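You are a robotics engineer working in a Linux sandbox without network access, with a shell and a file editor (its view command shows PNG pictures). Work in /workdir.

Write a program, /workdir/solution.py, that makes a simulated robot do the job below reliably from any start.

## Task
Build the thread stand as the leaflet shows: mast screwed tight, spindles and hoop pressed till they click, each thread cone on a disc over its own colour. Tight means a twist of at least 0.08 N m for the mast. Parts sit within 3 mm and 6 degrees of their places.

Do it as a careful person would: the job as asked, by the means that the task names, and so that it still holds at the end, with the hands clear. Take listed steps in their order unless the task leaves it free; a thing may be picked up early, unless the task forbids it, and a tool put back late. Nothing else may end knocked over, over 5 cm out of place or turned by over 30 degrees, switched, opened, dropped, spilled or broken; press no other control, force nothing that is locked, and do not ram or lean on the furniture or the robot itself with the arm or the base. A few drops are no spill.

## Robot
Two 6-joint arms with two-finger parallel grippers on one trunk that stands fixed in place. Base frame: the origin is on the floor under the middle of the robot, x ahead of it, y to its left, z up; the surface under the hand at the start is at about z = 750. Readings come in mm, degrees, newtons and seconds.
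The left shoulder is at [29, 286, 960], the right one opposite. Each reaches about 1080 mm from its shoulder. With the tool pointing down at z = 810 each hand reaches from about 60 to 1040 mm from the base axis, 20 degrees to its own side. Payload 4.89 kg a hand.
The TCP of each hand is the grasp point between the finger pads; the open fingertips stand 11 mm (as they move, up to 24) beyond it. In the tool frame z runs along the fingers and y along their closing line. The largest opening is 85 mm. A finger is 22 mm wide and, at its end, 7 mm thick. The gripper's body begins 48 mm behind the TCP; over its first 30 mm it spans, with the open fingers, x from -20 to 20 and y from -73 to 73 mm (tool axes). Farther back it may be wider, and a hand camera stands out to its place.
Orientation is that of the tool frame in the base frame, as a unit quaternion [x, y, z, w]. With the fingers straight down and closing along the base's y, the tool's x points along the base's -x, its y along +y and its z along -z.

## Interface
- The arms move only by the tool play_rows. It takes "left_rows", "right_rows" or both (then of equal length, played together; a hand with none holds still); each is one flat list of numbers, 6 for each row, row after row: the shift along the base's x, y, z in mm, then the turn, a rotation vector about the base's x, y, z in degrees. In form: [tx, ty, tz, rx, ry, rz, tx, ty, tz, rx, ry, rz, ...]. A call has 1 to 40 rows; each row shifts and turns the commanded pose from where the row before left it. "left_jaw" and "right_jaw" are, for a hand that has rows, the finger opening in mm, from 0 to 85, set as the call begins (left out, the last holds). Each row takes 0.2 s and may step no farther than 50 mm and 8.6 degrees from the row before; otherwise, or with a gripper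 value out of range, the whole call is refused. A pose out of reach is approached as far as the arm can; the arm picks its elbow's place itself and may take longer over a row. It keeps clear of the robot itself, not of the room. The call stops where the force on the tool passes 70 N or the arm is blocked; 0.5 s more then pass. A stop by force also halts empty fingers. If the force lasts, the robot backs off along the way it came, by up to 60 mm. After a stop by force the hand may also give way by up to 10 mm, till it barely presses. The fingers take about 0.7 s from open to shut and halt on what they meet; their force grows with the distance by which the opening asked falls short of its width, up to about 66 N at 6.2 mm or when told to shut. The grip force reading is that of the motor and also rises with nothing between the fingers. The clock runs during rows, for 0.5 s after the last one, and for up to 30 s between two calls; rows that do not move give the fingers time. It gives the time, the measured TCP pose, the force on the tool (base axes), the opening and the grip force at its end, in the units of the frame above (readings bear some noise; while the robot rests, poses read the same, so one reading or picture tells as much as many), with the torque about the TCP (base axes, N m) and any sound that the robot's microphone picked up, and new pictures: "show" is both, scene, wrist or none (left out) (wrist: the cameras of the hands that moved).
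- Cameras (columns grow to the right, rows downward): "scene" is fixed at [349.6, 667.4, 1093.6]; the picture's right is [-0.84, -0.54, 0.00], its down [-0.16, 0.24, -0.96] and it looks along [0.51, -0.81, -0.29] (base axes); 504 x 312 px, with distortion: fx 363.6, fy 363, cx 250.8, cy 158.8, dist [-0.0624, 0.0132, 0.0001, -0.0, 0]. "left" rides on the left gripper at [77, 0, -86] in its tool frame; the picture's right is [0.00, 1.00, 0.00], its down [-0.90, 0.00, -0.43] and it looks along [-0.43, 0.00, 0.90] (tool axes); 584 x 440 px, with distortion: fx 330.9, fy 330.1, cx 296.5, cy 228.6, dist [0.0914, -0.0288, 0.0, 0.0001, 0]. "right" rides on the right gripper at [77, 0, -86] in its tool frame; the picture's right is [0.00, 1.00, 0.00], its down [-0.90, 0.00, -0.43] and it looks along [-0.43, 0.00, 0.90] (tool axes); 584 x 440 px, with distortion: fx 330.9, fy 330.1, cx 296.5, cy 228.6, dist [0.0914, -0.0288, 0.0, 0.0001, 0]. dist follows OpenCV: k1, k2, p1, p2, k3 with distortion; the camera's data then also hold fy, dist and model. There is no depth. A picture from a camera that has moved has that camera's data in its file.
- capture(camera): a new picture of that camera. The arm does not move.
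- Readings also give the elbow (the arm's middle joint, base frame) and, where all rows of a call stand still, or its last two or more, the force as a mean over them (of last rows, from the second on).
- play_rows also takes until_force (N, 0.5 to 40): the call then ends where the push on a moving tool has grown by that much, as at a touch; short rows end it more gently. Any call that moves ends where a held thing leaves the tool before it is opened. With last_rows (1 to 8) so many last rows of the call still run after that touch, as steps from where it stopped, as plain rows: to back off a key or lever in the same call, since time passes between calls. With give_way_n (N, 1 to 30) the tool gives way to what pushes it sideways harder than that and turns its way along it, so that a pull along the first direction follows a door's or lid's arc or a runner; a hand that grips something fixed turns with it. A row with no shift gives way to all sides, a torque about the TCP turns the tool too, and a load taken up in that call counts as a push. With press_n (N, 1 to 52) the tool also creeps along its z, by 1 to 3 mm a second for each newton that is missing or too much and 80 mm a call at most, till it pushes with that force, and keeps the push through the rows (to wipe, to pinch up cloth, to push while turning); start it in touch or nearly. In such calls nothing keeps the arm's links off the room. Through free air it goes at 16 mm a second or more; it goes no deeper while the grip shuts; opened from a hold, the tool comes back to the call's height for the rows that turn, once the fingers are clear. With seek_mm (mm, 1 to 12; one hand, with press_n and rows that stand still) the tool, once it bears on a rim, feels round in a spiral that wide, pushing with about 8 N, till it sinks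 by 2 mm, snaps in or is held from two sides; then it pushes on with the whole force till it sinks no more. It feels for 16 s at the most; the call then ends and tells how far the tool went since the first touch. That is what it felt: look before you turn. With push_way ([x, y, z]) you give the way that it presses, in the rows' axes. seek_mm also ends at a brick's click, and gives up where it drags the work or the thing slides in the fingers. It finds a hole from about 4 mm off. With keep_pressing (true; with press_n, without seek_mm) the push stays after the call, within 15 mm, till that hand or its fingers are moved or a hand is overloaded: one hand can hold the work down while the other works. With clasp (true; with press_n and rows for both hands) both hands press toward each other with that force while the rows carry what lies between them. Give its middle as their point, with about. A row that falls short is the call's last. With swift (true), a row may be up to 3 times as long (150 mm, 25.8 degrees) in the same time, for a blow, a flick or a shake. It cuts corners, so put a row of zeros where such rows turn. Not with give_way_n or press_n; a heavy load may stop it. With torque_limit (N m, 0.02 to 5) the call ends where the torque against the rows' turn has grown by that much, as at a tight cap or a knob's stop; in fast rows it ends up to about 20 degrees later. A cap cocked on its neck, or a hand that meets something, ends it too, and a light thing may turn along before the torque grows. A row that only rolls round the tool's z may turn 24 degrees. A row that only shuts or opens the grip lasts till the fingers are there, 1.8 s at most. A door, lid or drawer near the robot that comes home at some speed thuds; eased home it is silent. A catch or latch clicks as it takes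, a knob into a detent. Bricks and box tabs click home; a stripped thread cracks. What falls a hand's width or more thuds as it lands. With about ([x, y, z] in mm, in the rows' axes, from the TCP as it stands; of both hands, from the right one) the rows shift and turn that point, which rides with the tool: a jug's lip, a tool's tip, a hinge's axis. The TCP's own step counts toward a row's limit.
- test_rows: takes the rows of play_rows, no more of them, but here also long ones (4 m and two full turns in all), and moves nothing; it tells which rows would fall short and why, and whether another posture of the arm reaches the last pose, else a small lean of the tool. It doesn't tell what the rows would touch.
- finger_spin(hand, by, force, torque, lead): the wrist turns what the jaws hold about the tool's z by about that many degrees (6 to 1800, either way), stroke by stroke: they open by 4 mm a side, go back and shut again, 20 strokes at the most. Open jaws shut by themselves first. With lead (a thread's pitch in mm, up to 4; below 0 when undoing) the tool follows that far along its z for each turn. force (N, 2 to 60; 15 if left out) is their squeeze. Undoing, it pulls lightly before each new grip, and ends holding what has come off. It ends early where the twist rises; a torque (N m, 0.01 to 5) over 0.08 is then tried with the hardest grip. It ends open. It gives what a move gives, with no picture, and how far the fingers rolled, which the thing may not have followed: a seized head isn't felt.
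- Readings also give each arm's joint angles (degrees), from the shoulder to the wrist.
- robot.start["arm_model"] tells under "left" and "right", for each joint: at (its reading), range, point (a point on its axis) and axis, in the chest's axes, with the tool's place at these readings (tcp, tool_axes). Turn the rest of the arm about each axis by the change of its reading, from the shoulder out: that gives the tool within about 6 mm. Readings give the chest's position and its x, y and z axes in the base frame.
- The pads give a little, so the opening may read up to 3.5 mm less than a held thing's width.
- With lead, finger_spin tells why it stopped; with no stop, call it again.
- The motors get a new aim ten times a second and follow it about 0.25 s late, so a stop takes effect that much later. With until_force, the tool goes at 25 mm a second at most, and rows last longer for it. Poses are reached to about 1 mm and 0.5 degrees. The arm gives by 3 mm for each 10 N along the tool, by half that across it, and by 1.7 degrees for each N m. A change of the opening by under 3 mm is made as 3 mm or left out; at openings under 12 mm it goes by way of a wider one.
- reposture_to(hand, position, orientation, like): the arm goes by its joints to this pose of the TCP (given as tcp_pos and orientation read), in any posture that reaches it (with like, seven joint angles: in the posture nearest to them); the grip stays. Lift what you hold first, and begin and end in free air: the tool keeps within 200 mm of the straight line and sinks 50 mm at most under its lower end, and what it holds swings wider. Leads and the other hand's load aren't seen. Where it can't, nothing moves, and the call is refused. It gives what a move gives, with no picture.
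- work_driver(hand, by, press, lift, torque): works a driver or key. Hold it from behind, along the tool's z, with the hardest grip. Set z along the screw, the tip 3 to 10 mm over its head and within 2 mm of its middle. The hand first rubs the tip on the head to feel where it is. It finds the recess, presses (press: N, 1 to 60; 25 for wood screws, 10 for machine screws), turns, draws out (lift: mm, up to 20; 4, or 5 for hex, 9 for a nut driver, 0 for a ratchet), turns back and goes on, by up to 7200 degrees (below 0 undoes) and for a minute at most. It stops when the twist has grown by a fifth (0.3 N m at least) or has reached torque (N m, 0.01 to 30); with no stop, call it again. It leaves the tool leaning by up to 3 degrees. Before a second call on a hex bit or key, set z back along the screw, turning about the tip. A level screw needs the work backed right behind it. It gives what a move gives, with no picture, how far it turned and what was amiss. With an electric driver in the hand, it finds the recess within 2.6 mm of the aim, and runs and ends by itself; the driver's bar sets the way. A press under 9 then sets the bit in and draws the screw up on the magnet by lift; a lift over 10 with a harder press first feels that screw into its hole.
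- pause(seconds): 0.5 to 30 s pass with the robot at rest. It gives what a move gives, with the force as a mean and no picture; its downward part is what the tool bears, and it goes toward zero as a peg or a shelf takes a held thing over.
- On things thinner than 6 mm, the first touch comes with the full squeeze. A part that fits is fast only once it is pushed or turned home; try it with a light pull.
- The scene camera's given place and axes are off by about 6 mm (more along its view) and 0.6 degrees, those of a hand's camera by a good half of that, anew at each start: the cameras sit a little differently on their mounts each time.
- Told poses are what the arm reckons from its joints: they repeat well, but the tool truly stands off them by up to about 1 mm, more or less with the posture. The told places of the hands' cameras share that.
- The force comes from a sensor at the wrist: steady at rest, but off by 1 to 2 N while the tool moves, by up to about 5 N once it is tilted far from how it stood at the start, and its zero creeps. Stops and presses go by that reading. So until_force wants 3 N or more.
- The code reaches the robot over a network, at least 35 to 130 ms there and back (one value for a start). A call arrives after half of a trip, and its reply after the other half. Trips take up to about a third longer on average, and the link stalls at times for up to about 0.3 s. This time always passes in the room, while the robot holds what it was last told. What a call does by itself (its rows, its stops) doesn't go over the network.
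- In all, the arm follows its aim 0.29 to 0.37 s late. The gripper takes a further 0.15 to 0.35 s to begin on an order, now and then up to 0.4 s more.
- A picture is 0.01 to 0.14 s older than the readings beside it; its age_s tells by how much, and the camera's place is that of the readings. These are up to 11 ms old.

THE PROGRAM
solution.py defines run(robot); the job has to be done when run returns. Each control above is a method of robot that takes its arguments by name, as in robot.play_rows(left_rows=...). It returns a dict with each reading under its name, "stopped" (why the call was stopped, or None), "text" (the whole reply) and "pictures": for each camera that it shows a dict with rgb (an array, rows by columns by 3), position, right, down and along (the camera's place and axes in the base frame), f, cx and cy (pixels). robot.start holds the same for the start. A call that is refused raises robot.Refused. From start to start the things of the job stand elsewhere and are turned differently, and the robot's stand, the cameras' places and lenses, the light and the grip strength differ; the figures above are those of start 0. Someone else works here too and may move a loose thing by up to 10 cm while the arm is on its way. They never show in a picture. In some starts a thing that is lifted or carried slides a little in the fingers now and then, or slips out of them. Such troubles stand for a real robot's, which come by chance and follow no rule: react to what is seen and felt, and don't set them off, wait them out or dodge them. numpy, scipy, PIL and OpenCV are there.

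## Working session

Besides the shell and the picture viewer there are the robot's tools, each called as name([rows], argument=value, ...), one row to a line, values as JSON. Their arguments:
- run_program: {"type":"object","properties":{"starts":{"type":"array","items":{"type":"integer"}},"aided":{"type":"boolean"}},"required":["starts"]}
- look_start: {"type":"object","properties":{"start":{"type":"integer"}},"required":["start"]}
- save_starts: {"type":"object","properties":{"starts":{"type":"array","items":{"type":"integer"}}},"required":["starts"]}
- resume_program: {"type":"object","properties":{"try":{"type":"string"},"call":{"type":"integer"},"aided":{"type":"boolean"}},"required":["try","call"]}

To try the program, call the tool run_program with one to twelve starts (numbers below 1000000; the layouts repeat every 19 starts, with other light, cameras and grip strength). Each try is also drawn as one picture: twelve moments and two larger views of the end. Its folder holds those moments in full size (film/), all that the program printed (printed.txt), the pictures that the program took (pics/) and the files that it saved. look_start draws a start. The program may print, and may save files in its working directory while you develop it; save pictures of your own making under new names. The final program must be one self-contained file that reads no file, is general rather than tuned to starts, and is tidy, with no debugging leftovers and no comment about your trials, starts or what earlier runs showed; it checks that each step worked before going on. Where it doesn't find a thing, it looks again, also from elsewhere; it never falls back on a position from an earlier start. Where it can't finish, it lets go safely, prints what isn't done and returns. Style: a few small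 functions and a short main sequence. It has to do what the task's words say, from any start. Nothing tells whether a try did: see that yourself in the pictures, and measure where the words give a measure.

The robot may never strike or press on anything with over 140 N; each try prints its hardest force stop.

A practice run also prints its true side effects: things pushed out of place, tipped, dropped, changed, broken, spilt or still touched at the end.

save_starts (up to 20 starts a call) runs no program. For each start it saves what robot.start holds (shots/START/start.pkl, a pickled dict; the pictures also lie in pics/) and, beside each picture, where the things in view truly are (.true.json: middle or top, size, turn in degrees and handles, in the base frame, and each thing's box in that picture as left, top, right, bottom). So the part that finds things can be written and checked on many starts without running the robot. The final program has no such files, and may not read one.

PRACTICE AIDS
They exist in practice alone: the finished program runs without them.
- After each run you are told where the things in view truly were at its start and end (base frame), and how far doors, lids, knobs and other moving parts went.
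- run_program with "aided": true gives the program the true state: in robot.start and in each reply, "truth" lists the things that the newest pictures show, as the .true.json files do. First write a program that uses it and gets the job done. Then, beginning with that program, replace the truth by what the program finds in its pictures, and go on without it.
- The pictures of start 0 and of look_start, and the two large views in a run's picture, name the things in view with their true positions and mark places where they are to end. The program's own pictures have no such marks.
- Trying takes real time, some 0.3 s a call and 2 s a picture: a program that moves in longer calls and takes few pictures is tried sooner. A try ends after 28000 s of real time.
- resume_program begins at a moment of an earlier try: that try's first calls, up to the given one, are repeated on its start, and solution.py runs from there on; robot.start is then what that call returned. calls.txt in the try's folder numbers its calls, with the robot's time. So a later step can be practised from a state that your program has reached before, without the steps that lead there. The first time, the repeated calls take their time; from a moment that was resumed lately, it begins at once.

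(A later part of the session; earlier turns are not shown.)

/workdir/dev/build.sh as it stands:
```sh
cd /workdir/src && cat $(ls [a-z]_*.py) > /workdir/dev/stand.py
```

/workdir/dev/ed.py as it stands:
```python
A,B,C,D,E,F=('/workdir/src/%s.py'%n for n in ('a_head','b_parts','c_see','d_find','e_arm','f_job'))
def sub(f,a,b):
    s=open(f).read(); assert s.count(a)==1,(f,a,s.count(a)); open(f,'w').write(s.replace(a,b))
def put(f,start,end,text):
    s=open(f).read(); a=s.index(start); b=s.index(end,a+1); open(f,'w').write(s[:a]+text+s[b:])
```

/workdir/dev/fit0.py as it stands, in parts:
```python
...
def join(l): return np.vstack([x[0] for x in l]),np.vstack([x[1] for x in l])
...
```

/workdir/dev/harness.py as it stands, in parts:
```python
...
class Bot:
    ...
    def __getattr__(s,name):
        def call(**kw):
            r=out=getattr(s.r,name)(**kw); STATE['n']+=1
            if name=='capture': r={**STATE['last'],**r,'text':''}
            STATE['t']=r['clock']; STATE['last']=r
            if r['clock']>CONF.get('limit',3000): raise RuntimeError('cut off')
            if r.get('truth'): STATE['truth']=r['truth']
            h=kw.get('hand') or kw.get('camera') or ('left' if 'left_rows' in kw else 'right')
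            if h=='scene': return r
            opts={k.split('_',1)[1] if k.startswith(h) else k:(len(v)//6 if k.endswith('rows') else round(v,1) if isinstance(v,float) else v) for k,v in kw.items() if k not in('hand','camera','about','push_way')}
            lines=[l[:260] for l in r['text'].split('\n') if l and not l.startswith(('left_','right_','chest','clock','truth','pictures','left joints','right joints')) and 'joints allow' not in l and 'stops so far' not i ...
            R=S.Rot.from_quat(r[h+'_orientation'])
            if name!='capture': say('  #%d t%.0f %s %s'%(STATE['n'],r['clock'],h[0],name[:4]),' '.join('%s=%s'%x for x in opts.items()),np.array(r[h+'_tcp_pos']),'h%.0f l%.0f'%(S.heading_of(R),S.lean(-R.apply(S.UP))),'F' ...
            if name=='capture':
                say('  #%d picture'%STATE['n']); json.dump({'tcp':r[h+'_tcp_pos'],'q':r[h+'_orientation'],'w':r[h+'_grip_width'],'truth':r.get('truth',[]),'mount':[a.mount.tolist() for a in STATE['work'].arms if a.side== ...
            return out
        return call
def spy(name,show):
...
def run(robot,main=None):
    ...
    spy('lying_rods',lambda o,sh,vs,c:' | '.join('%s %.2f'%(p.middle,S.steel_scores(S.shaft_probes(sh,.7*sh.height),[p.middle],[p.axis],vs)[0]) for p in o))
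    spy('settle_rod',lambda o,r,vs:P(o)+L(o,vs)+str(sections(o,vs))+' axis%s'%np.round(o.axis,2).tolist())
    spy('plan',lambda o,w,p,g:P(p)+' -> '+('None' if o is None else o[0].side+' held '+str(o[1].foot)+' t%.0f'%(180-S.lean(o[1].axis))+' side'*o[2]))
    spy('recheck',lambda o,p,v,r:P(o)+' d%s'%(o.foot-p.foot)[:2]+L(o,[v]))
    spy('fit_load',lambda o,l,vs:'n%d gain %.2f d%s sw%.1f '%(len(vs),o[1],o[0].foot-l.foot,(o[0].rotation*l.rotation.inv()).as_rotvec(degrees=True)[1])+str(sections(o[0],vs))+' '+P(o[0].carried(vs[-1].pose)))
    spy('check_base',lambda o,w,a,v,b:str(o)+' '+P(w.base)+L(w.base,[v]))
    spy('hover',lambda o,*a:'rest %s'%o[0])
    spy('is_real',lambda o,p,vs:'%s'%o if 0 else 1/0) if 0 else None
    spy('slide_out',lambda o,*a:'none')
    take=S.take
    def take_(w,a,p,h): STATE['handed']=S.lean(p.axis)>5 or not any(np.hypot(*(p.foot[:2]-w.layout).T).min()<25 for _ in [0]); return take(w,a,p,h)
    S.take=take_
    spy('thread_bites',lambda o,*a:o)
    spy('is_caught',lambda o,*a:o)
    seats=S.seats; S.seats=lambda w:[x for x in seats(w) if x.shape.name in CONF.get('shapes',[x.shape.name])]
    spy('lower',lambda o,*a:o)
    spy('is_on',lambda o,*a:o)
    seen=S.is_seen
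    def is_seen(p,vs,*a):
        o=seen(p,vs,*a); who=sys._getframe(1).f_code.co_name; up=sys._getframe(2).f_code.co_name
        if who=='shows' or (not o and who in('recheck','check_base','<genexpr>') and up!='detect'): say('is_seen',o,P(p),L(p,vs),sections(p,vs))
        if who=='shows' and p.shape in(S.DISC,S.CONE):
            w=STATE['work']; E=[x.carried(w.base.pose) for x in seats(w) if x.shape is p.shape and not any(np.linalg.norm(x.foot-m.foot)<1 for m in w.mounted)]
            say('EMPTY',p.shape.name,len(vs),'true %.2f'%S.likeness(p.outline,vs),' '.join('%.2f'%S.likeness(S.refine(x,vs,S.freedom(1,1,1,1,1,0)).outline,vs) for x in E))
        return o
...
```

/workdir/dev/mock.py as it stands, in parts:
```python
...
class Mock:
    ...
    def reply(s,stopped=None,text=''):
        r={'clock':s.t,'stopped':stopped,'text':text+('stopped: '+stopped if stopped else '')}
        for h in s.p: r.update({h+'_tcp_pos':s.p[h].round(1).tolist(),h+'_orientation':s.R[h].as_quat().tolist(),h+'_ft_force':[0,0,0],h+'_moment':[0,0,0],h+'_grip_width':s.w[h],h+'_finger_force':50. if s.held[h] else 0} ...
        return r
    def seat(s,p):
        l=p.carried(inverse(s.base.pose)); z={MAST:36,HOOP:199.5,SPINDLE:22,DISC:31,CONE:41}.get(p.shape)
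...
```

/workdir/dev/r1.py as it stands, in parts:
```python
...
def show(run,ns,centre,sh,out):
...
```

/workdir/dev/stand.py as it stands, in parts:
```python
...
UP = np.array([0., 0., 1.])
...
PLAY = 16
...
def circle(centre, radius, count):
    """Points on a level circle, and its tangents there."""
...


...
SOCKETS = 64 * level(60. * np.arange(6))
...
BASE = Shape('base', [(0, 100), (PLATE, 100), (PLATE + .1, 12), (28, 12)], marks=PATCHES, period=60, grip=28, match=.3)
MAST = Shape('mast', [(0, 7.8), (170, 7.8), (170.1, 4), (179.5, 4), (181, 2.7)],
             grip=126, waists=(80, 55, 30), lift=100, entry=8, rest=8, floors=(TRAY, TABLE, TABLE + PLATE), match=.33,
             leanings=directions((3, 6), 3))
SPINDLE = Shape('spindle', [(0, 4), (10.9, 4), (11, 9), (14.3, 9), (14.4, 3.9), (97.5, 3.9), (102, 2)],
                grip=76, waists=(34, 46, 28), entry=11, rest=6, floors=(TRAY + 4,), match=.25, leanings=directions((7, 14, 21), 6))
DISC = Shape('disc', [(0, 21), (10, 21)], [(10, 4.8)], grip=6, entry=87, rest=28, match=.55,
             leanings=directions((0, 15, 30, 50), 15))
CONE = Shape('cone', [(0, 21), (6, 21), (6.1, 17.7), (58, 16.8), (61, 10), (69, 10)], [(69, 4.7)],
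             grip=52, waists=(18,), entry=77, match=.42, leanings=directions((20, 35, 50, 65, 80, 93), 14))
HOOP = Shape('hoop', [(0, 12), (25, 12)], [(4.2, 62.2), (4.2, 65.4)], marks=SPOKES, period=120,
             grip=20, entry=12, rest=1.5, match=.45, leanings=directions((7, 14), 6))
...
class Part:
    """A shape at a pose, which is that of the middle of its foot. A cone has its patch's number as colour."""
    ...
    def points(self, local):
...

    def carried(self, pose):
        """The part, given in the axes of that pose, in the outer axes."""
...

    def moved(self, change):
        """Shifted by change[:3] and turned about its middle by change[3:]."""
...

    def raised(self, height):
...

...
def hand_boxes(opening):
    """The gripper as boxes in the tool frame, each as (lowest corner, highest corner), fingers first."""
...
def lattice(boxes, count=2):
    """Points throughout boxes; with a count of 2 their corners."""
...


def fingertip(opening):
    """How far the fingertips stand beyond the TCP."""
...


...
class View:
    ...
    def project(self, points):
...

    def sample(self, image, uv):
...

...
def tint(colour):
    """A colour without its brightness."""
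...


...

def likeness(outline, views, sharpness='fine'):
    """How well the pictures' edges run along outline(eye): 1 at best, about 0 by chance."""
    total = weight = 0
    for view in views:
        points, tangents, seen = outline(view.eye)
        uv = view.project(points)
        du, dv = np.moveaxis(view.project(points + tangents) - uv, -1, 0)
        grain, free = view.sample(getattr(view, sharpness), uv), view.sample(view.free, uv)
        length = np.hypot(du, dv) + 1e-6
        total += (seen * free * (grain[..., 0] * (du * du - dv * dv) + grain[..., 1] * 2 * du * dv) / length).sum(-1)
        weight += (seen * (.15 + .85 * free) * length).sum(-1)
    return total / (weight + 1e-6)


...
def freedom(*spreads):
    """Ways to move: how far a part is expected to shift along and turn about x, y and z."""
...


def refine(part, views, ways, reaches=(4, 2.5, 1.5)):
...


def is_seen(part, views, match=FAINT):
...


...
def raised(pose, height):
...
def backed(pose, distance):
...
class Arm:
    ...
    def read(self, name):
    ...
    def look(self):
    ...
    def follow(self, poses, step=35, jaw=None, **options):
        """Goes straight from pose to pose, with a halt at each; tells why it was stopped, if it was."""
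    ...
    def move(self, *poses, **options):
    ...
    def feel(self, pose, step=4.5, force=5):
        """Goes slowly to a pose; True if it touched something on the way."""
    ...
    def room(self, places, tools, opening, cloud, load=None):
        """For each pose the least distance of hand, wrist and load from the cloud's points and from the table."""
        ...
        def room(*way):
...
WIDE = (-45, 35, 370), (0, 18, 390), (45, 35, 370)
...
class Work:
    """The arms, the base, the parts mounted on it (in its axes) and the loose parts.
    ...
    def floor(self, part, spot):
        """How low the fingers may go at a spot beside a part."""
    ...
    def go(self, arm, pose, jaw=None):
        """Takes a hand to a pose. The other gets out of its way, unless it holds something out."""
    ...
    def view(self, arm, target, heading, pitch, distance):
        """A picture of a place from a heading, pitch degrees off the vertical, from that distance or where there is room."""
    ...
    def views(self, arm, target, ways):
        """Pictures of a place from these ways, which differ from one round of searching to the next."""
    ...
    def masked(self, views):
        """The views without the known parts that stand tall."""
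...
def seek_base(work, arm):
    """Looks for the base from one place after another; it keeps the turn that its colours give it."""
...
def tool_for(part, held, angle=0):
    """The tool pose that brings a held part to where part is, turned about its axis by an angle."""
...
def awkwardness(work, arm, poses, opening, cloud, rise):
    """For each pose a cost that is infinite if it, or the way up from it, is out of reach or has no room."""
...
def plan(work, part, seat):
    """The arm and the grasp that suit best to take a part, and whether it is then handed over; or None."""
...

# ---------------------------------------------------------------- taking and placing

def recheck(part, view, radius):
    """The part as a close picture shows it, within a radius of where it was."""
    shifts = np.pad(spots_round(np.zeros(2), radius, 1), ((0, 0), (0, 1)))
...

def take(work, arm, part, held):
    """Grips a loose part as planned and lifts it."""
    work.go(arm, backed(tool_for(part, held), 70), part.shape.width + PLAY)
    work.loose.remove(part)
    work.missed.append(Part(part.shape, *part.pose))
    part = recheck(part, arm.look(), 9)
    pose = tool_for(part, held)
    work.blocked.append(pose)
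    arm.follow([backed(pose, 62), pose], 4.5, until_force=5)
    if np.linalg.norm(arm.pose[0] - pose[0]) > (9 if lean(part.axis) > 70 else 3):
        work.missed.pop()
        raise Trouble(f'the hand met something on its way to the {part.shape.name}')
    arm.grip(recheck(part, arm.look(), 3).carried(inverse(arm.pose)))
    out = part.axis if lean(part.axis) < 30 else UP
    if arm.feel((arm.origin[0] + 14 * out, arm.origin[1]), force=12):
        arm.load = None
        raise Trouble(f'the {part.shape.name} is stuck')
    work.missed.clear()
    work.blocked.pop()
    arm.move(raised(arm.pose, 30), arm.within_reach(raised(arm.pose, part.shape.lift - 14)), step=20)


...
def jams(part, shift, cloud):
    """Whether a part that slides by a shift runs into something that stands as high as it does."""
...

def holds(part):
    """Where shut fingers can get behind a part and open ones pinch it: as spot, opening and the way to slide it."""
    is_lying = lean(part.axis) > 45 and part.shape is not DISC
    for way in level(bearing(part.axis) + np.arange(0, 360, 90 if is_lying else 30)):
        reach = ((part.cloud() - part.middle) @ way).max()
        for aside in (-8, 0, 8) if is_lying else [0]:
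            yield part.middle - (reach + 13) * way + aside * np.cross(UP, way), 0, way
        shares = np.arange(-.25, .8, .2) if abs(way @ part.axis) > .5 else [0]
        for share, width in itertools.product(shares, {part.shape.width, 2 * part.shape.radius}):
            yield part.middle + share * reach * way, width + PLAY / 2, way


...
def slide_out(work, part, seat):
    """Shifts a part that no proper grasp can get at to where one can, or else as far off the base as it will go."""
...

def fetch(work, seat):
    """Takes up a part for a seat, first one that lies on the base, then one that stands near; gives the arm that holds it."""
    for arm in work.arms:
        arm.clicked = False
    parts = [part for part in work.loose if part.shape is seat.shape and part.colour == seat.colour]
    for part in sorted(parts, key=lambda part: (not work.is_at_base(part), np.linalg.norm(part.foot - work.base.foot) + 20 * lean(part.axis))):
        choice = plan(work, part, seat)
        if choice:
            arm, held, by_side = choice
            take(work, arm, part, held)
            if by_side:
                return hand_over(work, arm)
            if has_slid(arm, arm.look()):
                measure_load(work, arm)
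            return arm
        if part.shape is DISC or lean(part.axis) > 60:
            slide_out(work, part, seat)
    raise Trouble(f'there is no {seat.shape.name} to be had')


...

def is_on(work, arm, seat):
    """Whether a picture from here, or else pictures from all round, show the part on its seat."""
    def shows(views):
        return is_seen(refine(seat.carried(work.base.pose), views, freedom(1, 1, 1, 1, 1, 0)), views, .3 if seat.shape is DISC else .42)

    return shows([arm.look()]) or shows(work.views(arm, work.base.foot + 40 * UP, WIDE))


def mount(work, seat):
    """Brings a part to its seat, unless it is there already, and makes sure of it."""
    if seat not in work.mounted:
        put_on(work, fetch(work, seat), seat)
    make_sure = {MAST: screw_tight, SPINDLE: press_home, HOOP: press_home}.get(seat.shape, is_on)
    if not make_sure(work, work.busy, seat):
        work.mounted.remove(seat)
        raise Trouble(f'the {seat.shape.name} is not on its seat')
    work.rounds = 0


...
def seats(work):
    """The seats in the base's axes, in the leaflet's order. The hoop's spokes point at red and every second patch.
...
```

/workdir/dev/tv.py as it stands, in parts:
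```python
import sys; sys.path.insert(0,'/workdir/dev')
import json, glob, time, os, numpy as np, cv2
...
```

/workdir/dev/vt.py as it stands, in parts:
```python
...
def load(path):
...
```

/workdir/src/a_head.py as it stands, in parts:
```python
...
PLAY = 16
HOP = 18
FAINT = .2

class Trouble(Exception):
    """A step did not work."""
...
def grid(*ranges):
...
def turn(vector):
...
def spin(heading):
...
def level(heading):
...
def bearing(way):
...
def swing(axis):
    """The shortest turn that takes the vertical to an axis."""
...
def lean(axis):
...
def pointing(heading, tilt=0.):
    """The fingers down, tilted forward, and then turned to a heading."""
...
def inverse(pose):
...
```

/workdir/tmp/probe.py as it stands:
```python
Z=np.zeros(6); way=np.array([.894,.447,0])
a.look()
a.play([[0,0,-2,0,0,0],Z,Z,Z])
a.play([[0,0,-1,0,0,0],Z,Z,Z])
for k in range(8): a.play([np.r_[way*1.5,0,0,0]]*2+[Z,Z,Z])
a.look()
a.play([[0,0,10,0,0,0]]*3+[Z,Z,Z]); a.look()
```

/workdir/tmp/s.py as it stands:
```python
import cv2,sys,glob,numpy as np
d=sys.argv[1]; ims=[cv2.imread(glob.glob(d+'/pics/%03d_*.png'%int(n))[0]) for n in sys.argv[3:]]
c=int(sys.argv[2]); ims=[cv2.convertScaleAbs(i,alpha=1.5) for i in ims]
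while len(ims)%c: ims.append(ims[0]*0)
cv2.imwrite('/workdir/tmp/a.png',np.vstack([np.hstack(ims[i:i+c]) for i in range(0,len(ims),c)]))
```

```bash
cd /workdir; cat > tmp/e.py <<'EOF'
import sys; sys.path.insert(0,'/workdir/dev')
from ed import *
sub(A,"HOP = 18\n","")
sub(C,"def likeness(",'''def colour_share(colour, points, views):
    """Which share of the points has about this colour, where the views show them; all if none do."""
    seen = np.vstack([view.sample(view.image, uv)[view.sample(view.free, uv) > .9] for view in views for uv in [view.project(points)]])
    unlike = np.linalg.norm(tint(seen) - tint(colour), axis=1) + .25 * np.abs(np.log((seen.mean(1) + 10) / (colour.mean() + 10)))
    return (np.sum(unlike < .25) + 1) / (len(seen) + 1)


def likeness(''')
put(F,"def is_on(","def mount(",'''def shows(work, arm, seat, views):
    """Whether the views show a cone on its seat, or a disc, which then hides most of the patch below."""
    part = seat.carried(work.base.pose)
    if seat.shape is CONE:
        return is_seen(refine(part, views, freedom(1, 1, 1, 1, 1, 0)), views, .44)
    face = part.points(np.vstack([circle(0, radius, 24)[0] for radius in (12, 15, 18)]))
    return colour_share(arm.colours[round(bearing(seat.foot) / 60)], face, work.masked(views)) < .15


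def is_on(work, arm, seat):
    """Whether a picture from here, or else pictures from all round, show the part on its seat."""
    if shows(work, arm, seat, [arm.look()]):
        return True
    seek_base(work, arm)
    return shows(work, arm, seat, work.views(arm, work.base.foot + 40 * UP, WIDE))


''')
sub(F,'''

# ---------------------------------------------------------------- taking and placing
''','''

def best_pinch(work, part):
    """The arm, grasp and play with which just the fingers' corners get at a part best, anywhere on it; or None."""
    shape, cloud, best = part.shape, work.cloud(without=part), (np.inf, None)
    heading, tilt, roll = grid(bearing(part.axis) + np.arange(0, 360, 7.5), np.arange(-56, 57, 7), [0, -12, 12]).T
    tools = spin(heading) * turn(np.outer(roll, [1, 0, 0])) * pointing(0, tilt)
    tools = tools[np.abs(tools.apply([0, 1, 0]) @ part.axis) * shape.height < 2]
    corners = tools.apply(np.outer(np.clip(-100 * tools.apply([1, 0, 0])[:, 2], -11, 11), [1, 0, 0]) + fingertip(shape.width) * UP)
    heights = [z for z in np.arange(5, shape.height, 8) if abs(2 * np.interp(z, *shape.profile.T) - shape.width) < 2.5]
    for height, play, arm in itertools.product(heights, (PLAY, 9), work.arms):
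        spot, dip = part.foot + height * part.axis, np.abs(tools.apply([0, shape.width / 2 + 4, 0])[:, 2])
        depth = np.minimum(6, spot[2] - work.floor(part, spot) - .5 - dip)
        places = spot - corners - np.outer(depth, UP)
        cost = awkwardness(work, arm, (places, tools), shape.width + play, cloud, 50) + np.where(depth > 2.5, -3 * depth, np.inf)
        k = np.argmin(cost)
        option = cost[k] + abs(height - shape.height / 2) / 10 - play, (arm, part.carried(inverse((places[k], tools[k]))), play)
        best = min(best, option, key=lambda option: option[0])
    return best[1]


def free_place(work, arm, part):
    """A tool pose near where a held part lay at which it lies clear of everything, rather far from the table's edge."""
    x, y, heading = grid(np.arange(-100, 181, 20), np.arange(-300, 301, 20), np.arange(0, 360, 45)).T
    tools = spin(heading) * arm.origin[1]
    places = np.c_[work.base.foot[0] + x, work.base.foot[1] + y, 0 * x + part.middle[2]] - tools.apply(arm.load.middle)
    cloud = np.vstack([work.cloud(), np.c_[work.layout, np.full(len(work.layout), part.middle[2])]])[::3]
    cost = np.hypot(x, y) / 20 - x / 10 + 2 * np.maximum(35 - arm.room(places, tools, arm.opening, cloud, arm.load), 0)
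    best = np.argmin(cost + awkwardness(work, arm, (places, tools), arm.opening + PLAY, cloud, 50))
    return places[best], tools[best]


# ---------------------------------------------------------------- taking and placing
''')
sub(F,"def take(work, arm, part, held):","def take(work, arm, part, held, play=PLAY):")
sub(F,"backed(tool_for(part, held), 70), part.shape.width + PLAY)","backed(tool_for(part, held), 70), part.shape.width + play)")
put(F,"def holds(part):","def fetch(",'''def pushes(work, arm, part):
    """The ways to push a part along with shut fingers, but not toward the table's edge: as cost, shift, arm and tool pose."""
    heading, tilt, roll = grid(bearing(part.axis) + np.arange(0, 360, 7.5), np.arange(-48, 49, 8), [0, 1]).T
    every = spin(heading) * turn(tilt[:, None] * np.c_[roll, 1 - roll, 0 * roll]) * pointing(0)
    cloud, others, is_lying = work.cloud(), work.cloud(without=part), part.shape is not DISC
    for way, aside in itertools.product(level(bearing(part.axis) + np.arange(0, 360, 90 if is_lying else 30)), (0, -8, 8)[:1 + 2 * is_lying]):
        spot = part.middle - (((part.cloud() - part.middle) @ way).max() + 13) * way + aside * np.cross(UP, way)
        places = spot - fingertip(0) * every.apply(UP)
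        places[:, 2] = work.floor(part, spot) + 2 - (every.as_matrix()[:, 2] @ lattice(hand_boxes(0)).T).min(1)
        cost = awkwardness(work, arm, (places, every), 0, cloud, 50)
        keep = np.argsort(cost)[:40]
        cost, places, tools = cost[keep], places[keep], every[keep]
        for shift in np.outer(np.arange(10, 81, 10), way):
            cost = np.maximum(cost, awkwardness(work, arm, (places + shift, tools), 0, others, 50))
            best = np.argmin(cost)
            if cost[best] == np.inf or shift[0] < min(work.base.foot[0] - 85 - part.middle[0], 0):
                break
            if np.linalg.norm(shift) > 25:
                yield cost[best] + 60 * jams(part, shift, others), shift, arm, (places[best], tools[best])


def push_out(work, part, seat):
    """Pushes a part that no grasp can get at to where one can, or else as far off the base as it will go."""
    @functools.lru_cache(None)
    def helps(*shift):
        return plan(work, part.moved(np.r_[.8 * np.array(shift), 0, 0, 0]), seat)

    options = sorted((option for arm in work.arms for option in pushes(work, arm, part)), key=lambda o: o[0] + np.linalg.norm(o[1]) / 5)
    work.loose.remove(part)
    if options:
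        farthest = min(options, key=lambda option: option[0] - 3 * np.linalg.norm(part.middle + option[1] - work.base.middle))
        _, shift, arm, pose = next((option for option in options if helps(*option[1])), farthest)
        work.blocked.append(pose)
        work.go(arm, backed(pose, 110), 0)
        arm.follow([backed(pose, 5), raised(pose, -8)], 4.5, until_force=4)
        if np.linalg.norm(arm.pose[0] - pose[0]) < 10:
            arm.move(raised(arm.pose, 1.5))
            arm.feel((arm.pose[0] + shift, pose[1]), force=12)
        arm.move(backed(arm.pose, 60))
        raise Trouble(f'the {part.shape.name} had to be pushed out')


def get_out(work, part, seat):
    """Brings a part that no proper grasp can get at into the open: pinches it to lay it aside, or else pushes it."""
    choice = best_pinch(work, part)
    if choice:
        arm, held, play = choice
        take(work, arm, part, held, play)
        arm.origin = free_place(work, arm, part)
        raise Trouble(f'the {part.shape.name} has to be laid aside')
    if part.shape is DISC or lean(part.axis) > 60:
        push_out(work, part, seat)


''')
sub(F,"""        if part.shape is DISC or lean(part.axis) > 60:
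            slide_out(work, part, seat)
    raise""","""        get_out(work, part, seat)
    raise""")
EOF
python3 tmp/e.py && sh dev/build.sh; cat > dev/x3.py <<'EOF'
"""coverage of plan / pinch for parts lying on the plate"""
from tv import *
import pickle,collections
class R: start=pickle.load(open('/workdir/shots/0/start.pkl','rb'))
kind=sys.argv[1]; half=int(sys.argv[-1]); N=int(sys.argv[2]); rng=np.random.default_rng(half); res=collections.Counter(); show=[]
def scene():
    w=Work(R); by=rng.uniform(-95,65); bx=29+np.sqrt(800**2-(413+abs(by))**2)-rng.uniform(0,30); x0=np.clip(bx-rng.uniform(30,120),550,700); w.base=Part(BASE,[bx,by,750],spin(rng.uniform(0,360)))
    w.loose=[Part(DISC,[x0+a,by+240+b,758]) for a in(0,72) for b in(-68,0,68)]+[Part(CONE,[x0+a,by+240+b,758],colour=0) for a in(155,227) for b in(-68,0,68)]
    w.loose+=[Part(SPINDLE,[x0+a,by-160-b,762]) for a in(115,169) for b in(0,50,100)]+[Part(MAST,[x0+236,by-207,758]),Part(HOOP,[x0+15,by-300,758])]
    w.layout=w.cloud()[:,:2]
    for a in w.arms: a.colours=np.eye(6,3)*100+20
    return w
while sum(res.values())<N:
    w=scene(); S_=seats(w); shape={'spindle':SPINDLE,'disc':DISC,'cone':CONE}[kind]
    i=[k for k,s in enumerate(S_) if s.shape is shape][rng.integers(6)]; seat=S_[i]; w.mounted=S_[:i]
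    for s in S_[:i+1]: w.loose.remove([p for p in w.loose if p.shape is s.shape][0])
    for _ in range(3000):
        m=w.base.foot+[*rng.uniform(-100,100,2),0]; h=rng.uniform(0,360)
        if shape is DISC: part=Part(DISC,m+[0,0,14.5])
        else:
            ax=(spin(h)*turn([0,93.4 if shape is SPINDLE else 94.2,0])).apply(UP); part=Part(shape,m+[0,0,21 if shape is SPINDLE else 33.4]-ax*shape.height/2,swing(ax))
        C=w.cloud(); x,y,z=((C-part.foot)@part.rotation.as_matrix()).T
        if np.hypot(*(m-w.base.foot)[:2])<95 and not (np.hypot(x,y)<np.interp(z,*shape.profile.T,left=0,right=0))[C[:,2]>766].any():
            P=part.cloud(); q=np.vstack([w.base.foot,w.base.points(SOCKETS)])
            if np.linalg.norm((P[P[:,2]<778][:,None]-q)[...,:2],axis=2).min()>10: break
    else: continue
    w.loose.append(part); t=time.time(); r=np.hypot(*(m-w.base.foot)[:2])
    o='plan' if plan(w,part,seat) else None
    if not o:
        t=time.time(); c=best_pinch(w,part); t=time.time()-t
        if c:
            arm,held,play=c; pose=tool_for(part,held); roll=abs(pose[1].apply([0,1,0])[2])>.1; o='pinch%d%s'%(play,'r'*int(roll))
            w.loose.remove(part); arm.load=held; arm.origin=pose; arm.reply=dict(arm.reply); arm.reply[arm.side+'_grip_width']=shape.width; t2=time.time(); g=free_place(w,arm,part); t2=time.time()-t2; p2=held.carried(g).raised(-10); w.loose.append(p2); arm.load=None
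            show.append('%s r%.0f n%d lean%.0f at%.0f %.1fs %.1fs to %s room %.0f %s'%(o,r,i,lean(-pose[1].apply(UP)),(pose[0]+24*pose[1].apply(UP)-part.foot)@part.axis,t,t2,(p2.middle-w.base.foot)[:2].round(),np.linalg.norm(p2.cloud()[:,None]-w.cloud(without=p2),axis=2).min(),bool(plan(w,p2,seat))))
        else: o='none'; show.append('none r%.0f n%d pushes %d'%(r,i,sum(1 for a in w.arms for _ in pushes(w,a,part))))
    res[o]+=1
print(res); print('\n'.join(show[:14]))
EOF
time dev/two dev/x3.py spindle 40
```

```text
Traceback (most recent call last):
  File "/workdir/dev/x3.py", line 5, in <module>
    kind=sys.argv[1]; half=int(sys.argv[-1]); N=int(sys.argv[2]); rng=np.random.default_rng(half); res=collections.Counter(); show=[]
                                                ~~~^^^^^^^^^^^^^
ValueError: invalid literal for int() with base 10: 'spindle'
Traceback (most recent call last):
  File "/workdir/dev/x3.py", line 5, in <module>
    kind=sys.argv[1]; half=int(sys.argv[-1]); N=int(sys.argv[2]); rng=np.random.default_rng(half); res=collections.Counter(); show=[]
                                                ~~~^^^^^^^^^^^^^
ValueError: invalid literal for int() with base 10: 'spindle'
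real	0m0.356s
user	0m0.548s
sys	0m0.064s
```

```bash
cd /workdir; cat dev/two; sed -i 's/kind=sys.argv\[1\]; half=int(sys.argv\[-1\]); N=int(sys.argv\[2\])/kind=sys.argv[2]; half=int(sys.argv[1]); N=int(sys.argv[3])/' dev/x3.py; time dev/two dev/x3.py spindle 40
```

```text
#!/bin/sh
s=$1; shift
/workdir/dev/py $s 0 "$@" > /workdir/tmp/o0.txt 2>&1 &
/workdir/dev/py $s 1 "$@" > /workdir/tmp/o1.txt 2>&1; wait; cat /workdir/tmp/o0.txt /workdir/tmp/o1.txt
Counter({'plan': 18, 'pinch16': 10, 'pinch16r': 8, 'none': 3, 'pinch9r': 1})
pinch16 r32 n5 lean56 at11 3.7s 3.9s to [180.  60.] room 57 True
pinch16r r80 n2 lean14 at16 1.5s 4.2s to [180. -60.] room 39 True
pinch16 r90 n2 lean7 at-6 2.9s 4.5s to [180.  40.] room 57 True
none r52 n5 pushes 10
pinch16 r72 n3 lean35 at52 3.5s 4.4s to [160. -80.] room 46 True
pinch16 r90 n5 lean42 at61 3.9s 4.4s to [160.   0.] room 50 True
pinch16 r91 n3 lean7 at104 1.9s 4.4s to [180.   0.] room 62 True
pinch16r r78 n6 lean12 at21 1.8s 4.6s to [ 140. -140.] room 47 True
pinch16r r94 n6 lean14 at10 3.0s 4.7s to [160.  20.] room 45 True
none r55 n4 pushes 18
pinch16r r44 n4 lean14 at16 3.4s 4.0s to [ 160. -120.] room 54 True
pinch16 r57 n4 lean7 at10 1.8s 4.5s to [ 160. -100.] room 49 True
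pinch16 r15 n1 lean21 at15 1.6s 4.4s to [180.  40.] room 51 True
none r30 n6 pushes 15
Counter({'plan': 22, 'pinch16': 10, 'pinch16r': 6, 'none': 2})
pinch16 r84 n4 lean7 at96 3.3s 4.4s to [ 140. -100.] room 46 True
pinch16 r72 n6 lean7 at104 4.1s 4.6s to [ 160. -120.] room 64 True
none r55 n6 pushes 7
pinch16 r66 n6 lean14 at67 3.2s 4.9s to [160.  60.] room 53 True
pinch16r r54 n2 lean43 at13 3.6s 4.6s to [180. -40.] room 36 True
none r34 n5 pushes 14
pinch16 r51 n1 lean7 at74 3.7s 5.0s to [160.  60.] room 47 True
pinch16 r55 n2 lean14 at-5 3.1s 4.5s to [120.  80.] room 40 True
pinch16r r83 n4 lean37 at14 3.9s 4.3s to [180. -40.] room 65 True
pinch16r r52 n1 lean50 at28 3.2s 4.6s to [100.  80.] room 22 True
pinch16r r59 n4 lean50 at70 1.8s 4.7s to [180. -40.] room 51 True
pinch16 r89 n1 lean7 at96 3.2s 4.8s to [160.  40.] room 54 True
pinch16 r55 n4 lean7 at10 3.1s 4.4s to [160. -40.] room 46 True
pinch16 r91 n5 lean35 at68 1.6s 4.4s to [160. -40.] room 57 True
real	4m5.202s
user	5m57.777s
sys	0m40.541s
```

```bash
cd /workdir; cat > tmp/e.py <<'EOF'
import sys; sys.path.insert(0,'/workdir/dev')
from ed import *
put(F,"def best_pinch(","def free_place(",'''def best_pinch(work, part):
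    """The arm, grasp and play with which just the fingers' corners get at a part best, anywhere on it; or None."""
    shape, cloud, best = part.shape, work.cloud(without=part), (np.inf, None)
    heading, tilt, roll = grid(bearing(part.axis) + np.arange(0, 360, 7.5), np.arange(-56, 57, 7), [0, -12, 12]).T
    tools = spin(heading) * turn(np.outer(roll, [1, 0, 0])) * pointing(0, tilt)
    tools = tools[np.abs(tools.apply([0, 1, 0]) @ part.axis) * shape.height < 2]
    corners = tools.apply(np.outer(np.clip(-100 * tools.apply([1, 0, 0])[:, 2], -11, 11), [1, 0, 0]) + fingertip(shape.width) * UP)
    dip = np.abs(tools.apply([0, shape.width / 2 + 4, 0])[:, 2])
    flanges = part.cloud()[np.hypot(*shape.cloud[:, :2].T) > shape.width / 2 + 1.5]
    heights = [z for z in np.arange(5, shape.height, 8) if abs(2 * np.interp(z, *shape.profile.T) - shape.width) < 2.5]
    for height, play, arm in itertools.product(heights, (PLAY, 9), work.arms):
        spot = part.foot + height * part.axis
        depth = np.minimum(6, spot[2] - work.floor(part, spot) - .5 - dip)
        places = spot - corners - np.outer(depth, UP)
        cost = awkwardness(work, arm, (places, tools), shape.width + play, cloud, 50) + abs(height - shape.height / 2) / 4 - play
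        cost += np.where((depth > 2.5) & (arm.room(places, tools, shape.width, flanges) > 1.5), -3 * depth, np.inf)
        k = np.argmin(cost)
        best = min(best, (cost[k], (arm, part.carried(inverse((places[k], tools[k]))), play)), key=lambda option: option[0])
    return best[1]


''')
sub(F,"cost = np.hypot(x, y) / 20 - x / 10 +","cost = np.hypot(x, y) / 20 + np.maximum(-x, 0) / 4 +")
sub(F,'''at which it lies clear of everything, rather far from the table's edge."""''','''at which it lies clear of everything, and not by the table's edge."""''')
EOF
python3 tmp/e.py && sh dev/build.sh; time dev/two dev/x3.py spindle 30 | cut -c1-90 | head -24; dev/two dev/x3.py disc 12 | cut -c1-90 
```

```text
Counter({'plan': 14, 'pinch16': 10, 'none': 5, 'pinch16r': 1})
none r32 n5 pushes 17
pinch16 r80 n2 lean7 at80 1.9s 5.3s to [120. -80.] room 36 True
pinch16 r90 n2 lean7 at-6 3.6s 6.3s to [180.  40.] room 57 True
none r52 n5 pushes 10
pinch16 r72 n3 lean35 at52 4.2s 5.0s to [160. -80.] room 46 True
pinch16 r90 n5 lean42 at61 4.6s 5.4s to [160.   0.] room 50 True
pinch16 r91 n3 lean14 at64 2.3s 5.5s to [140. -60.] room 48 True
pinch16 r78 n6 lean21 at83 2.1s 5.2s to [ 140. -100.] room 59 True
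pinch16r r94 n6 lean50 at70 3.7s 4.8s to [120. -60.] room 26 True
none r55 n4 pushes 18
pinch16 r44 n4 lean7 at-6 4.2s 5.8s to [160. -80.] room 52 True
pinch16 r57 n4 lean7 at-6 2.8s 6.0s to [160. -60.] room 54 True
none r15 n1 pushes 26
none r30 n6 pushes 15
Counter({'plan': 16, 'pinch16': 10, 'none': 2, 'pinch16r': 1, 'pinch9': 1})
pinch16 r84 n4 lean7 at96 4.2s 6.3s to [ 140. -100.] room 46 True
pinch16 r72 n6 lean7 at104 5.2s 6.3s to [ 160. -120.] room 64 True
none r55 n6 pushes 7
pinch16 r66 n6 lean14 at67 3.9s 6.0s to [160.  60.] room 53 True
pinch16 r54 n2 lean7 at72 4.6s 6.0s to [140. -80.] room 49 True
none r34 n5 pushes 14
pinch16 r51 n1 lean7 at74 4.2s 5.8s to [160.  60.] room 47 True
pinch16 r55 n2 lean14 at-5 3.7s 5.3s to [120.  80.] room 40 True
Counter({'plan': 8, 'none': 3, 'pinch16': 1})
none r38 n11 pushes 0
none r43 n11 pushes 0
none r34 n10 pushes 0
pinch16 r76 n8 lean49 at8 2.6s 5.0s to [140. -60.] room 32 True
Counter({'pinch16': 7, 'plan': 4, 'none': 1})
pinch16 r40 n8 lean56 at9 3.0s 5.7s to [140. -80.] room 41 True
pinch16 r44 n8 lean56 at9 3.0s 4.8s to [140. -80.] room 41 True
pinch16 r68 n11 lean56 at9 2.6s 5.3s to [ 120. -100.] room 36 True
pinch16 r46 n10 lean56 at9 2.8s 4.7s to [140. -80.] room 41 True
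none r34 n7 pushes 4
pinch16 r65 n12 lean49 at8 2.6s 5.5s to [  80. -120.] room 24 True
pinch16 r75 n9 lean49 at8 2.5s 5.6s to [ 100. -120.] room 36 True
pinch16 r69 n9 lean49 at8 2.8s 5.5s to [ 120. -120.] room 49 True
real	4m32.000s
user	6m7.764s
sys	0m45.786s
```

```bash
cd /workdir; time dev/two dev/x3.py cone 16 | cut -c1-90
```

```text
Counter({'plan': 9, 'none': 5, 'pinch16r': 1, 'pinch9r': 1})
none r94 n17 pushes 67
none r92 n18 pushes 46
none r93 n18 pushes 52
none r94 n17 pushes 52
pinch16r r95 n16 lean14 at64 0.8s 4.9s to [ 140. -120.] room 50 True
pinch9r r94 n14 lean14 at34 1.6s 5.1s to [180.  20.] room 53 True
none r93 n14 pushes 64
Counter({'plan': 12, 'none': 4})
none r94 n17 pushes 39
none r93 n18 pushes 30
none r94 n18 pushes 37
none r94 n16 pushes 42
real	2m54.890s
user	4m0.162s
sys	0m28.300s
```

```bash
cd /workdir; python3 - <<'EOF'
s=open('dev/harness.py').read()
s=s.replace("    spy('slide_out',lambda o,*a:'none')\n","""    spy('best_pinch',lambda o,w,p:P(p)+' -> '+('None' if o is None else o[0].side+' held '+str(o[1].foot)+' t%.0f play %d'%(180-S.lean(o[1].axis),o[2])))
    spy('free_place',lambda o,*a:o[0])
    spy('colour_share',lambda o,*a:'%.2f'%o)
""")
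s=s.replace("def take_(w,a,p,h):","def take_(w,a,p,h,*r):").replace("return take(w,a,p,h)","return take(w,a,p,h,*r)")
a=s.index("        if who=='shows' and p.shape in"); b=s.index("        return o\n    S.is_seen")
s=s[:a]+s[b:]
open('dev/harness.py','w').write(s)
EOF
grep -n "slide_out\|slides\|holds\|is_on\|colour_share\|shows" dev/mock.py | head; for k in "3 9 1" "11 4 2"; do (timeout 550 dev/py dev/mock.py $k 2>&1 | tail -4) & done; wait; echo '{"shapes":["mast","spindle"],"drop":{"spindle":[2,5]},"late":0.5,"limit":1800,"seed":6}' > dev/conf.json
```

```text
t412 Trouble: the disc slipped out of the fingers.
t792 The stand is built.
layout 3 9 1 parts 20 mounted 20 OK sim 800 tight 24
t264 Trouble: the spindle slipped out of the fingers.
t837 The stand is built.
layout 11 4 2 parts 20 mounted 20 OK sim 846 tight 15
```

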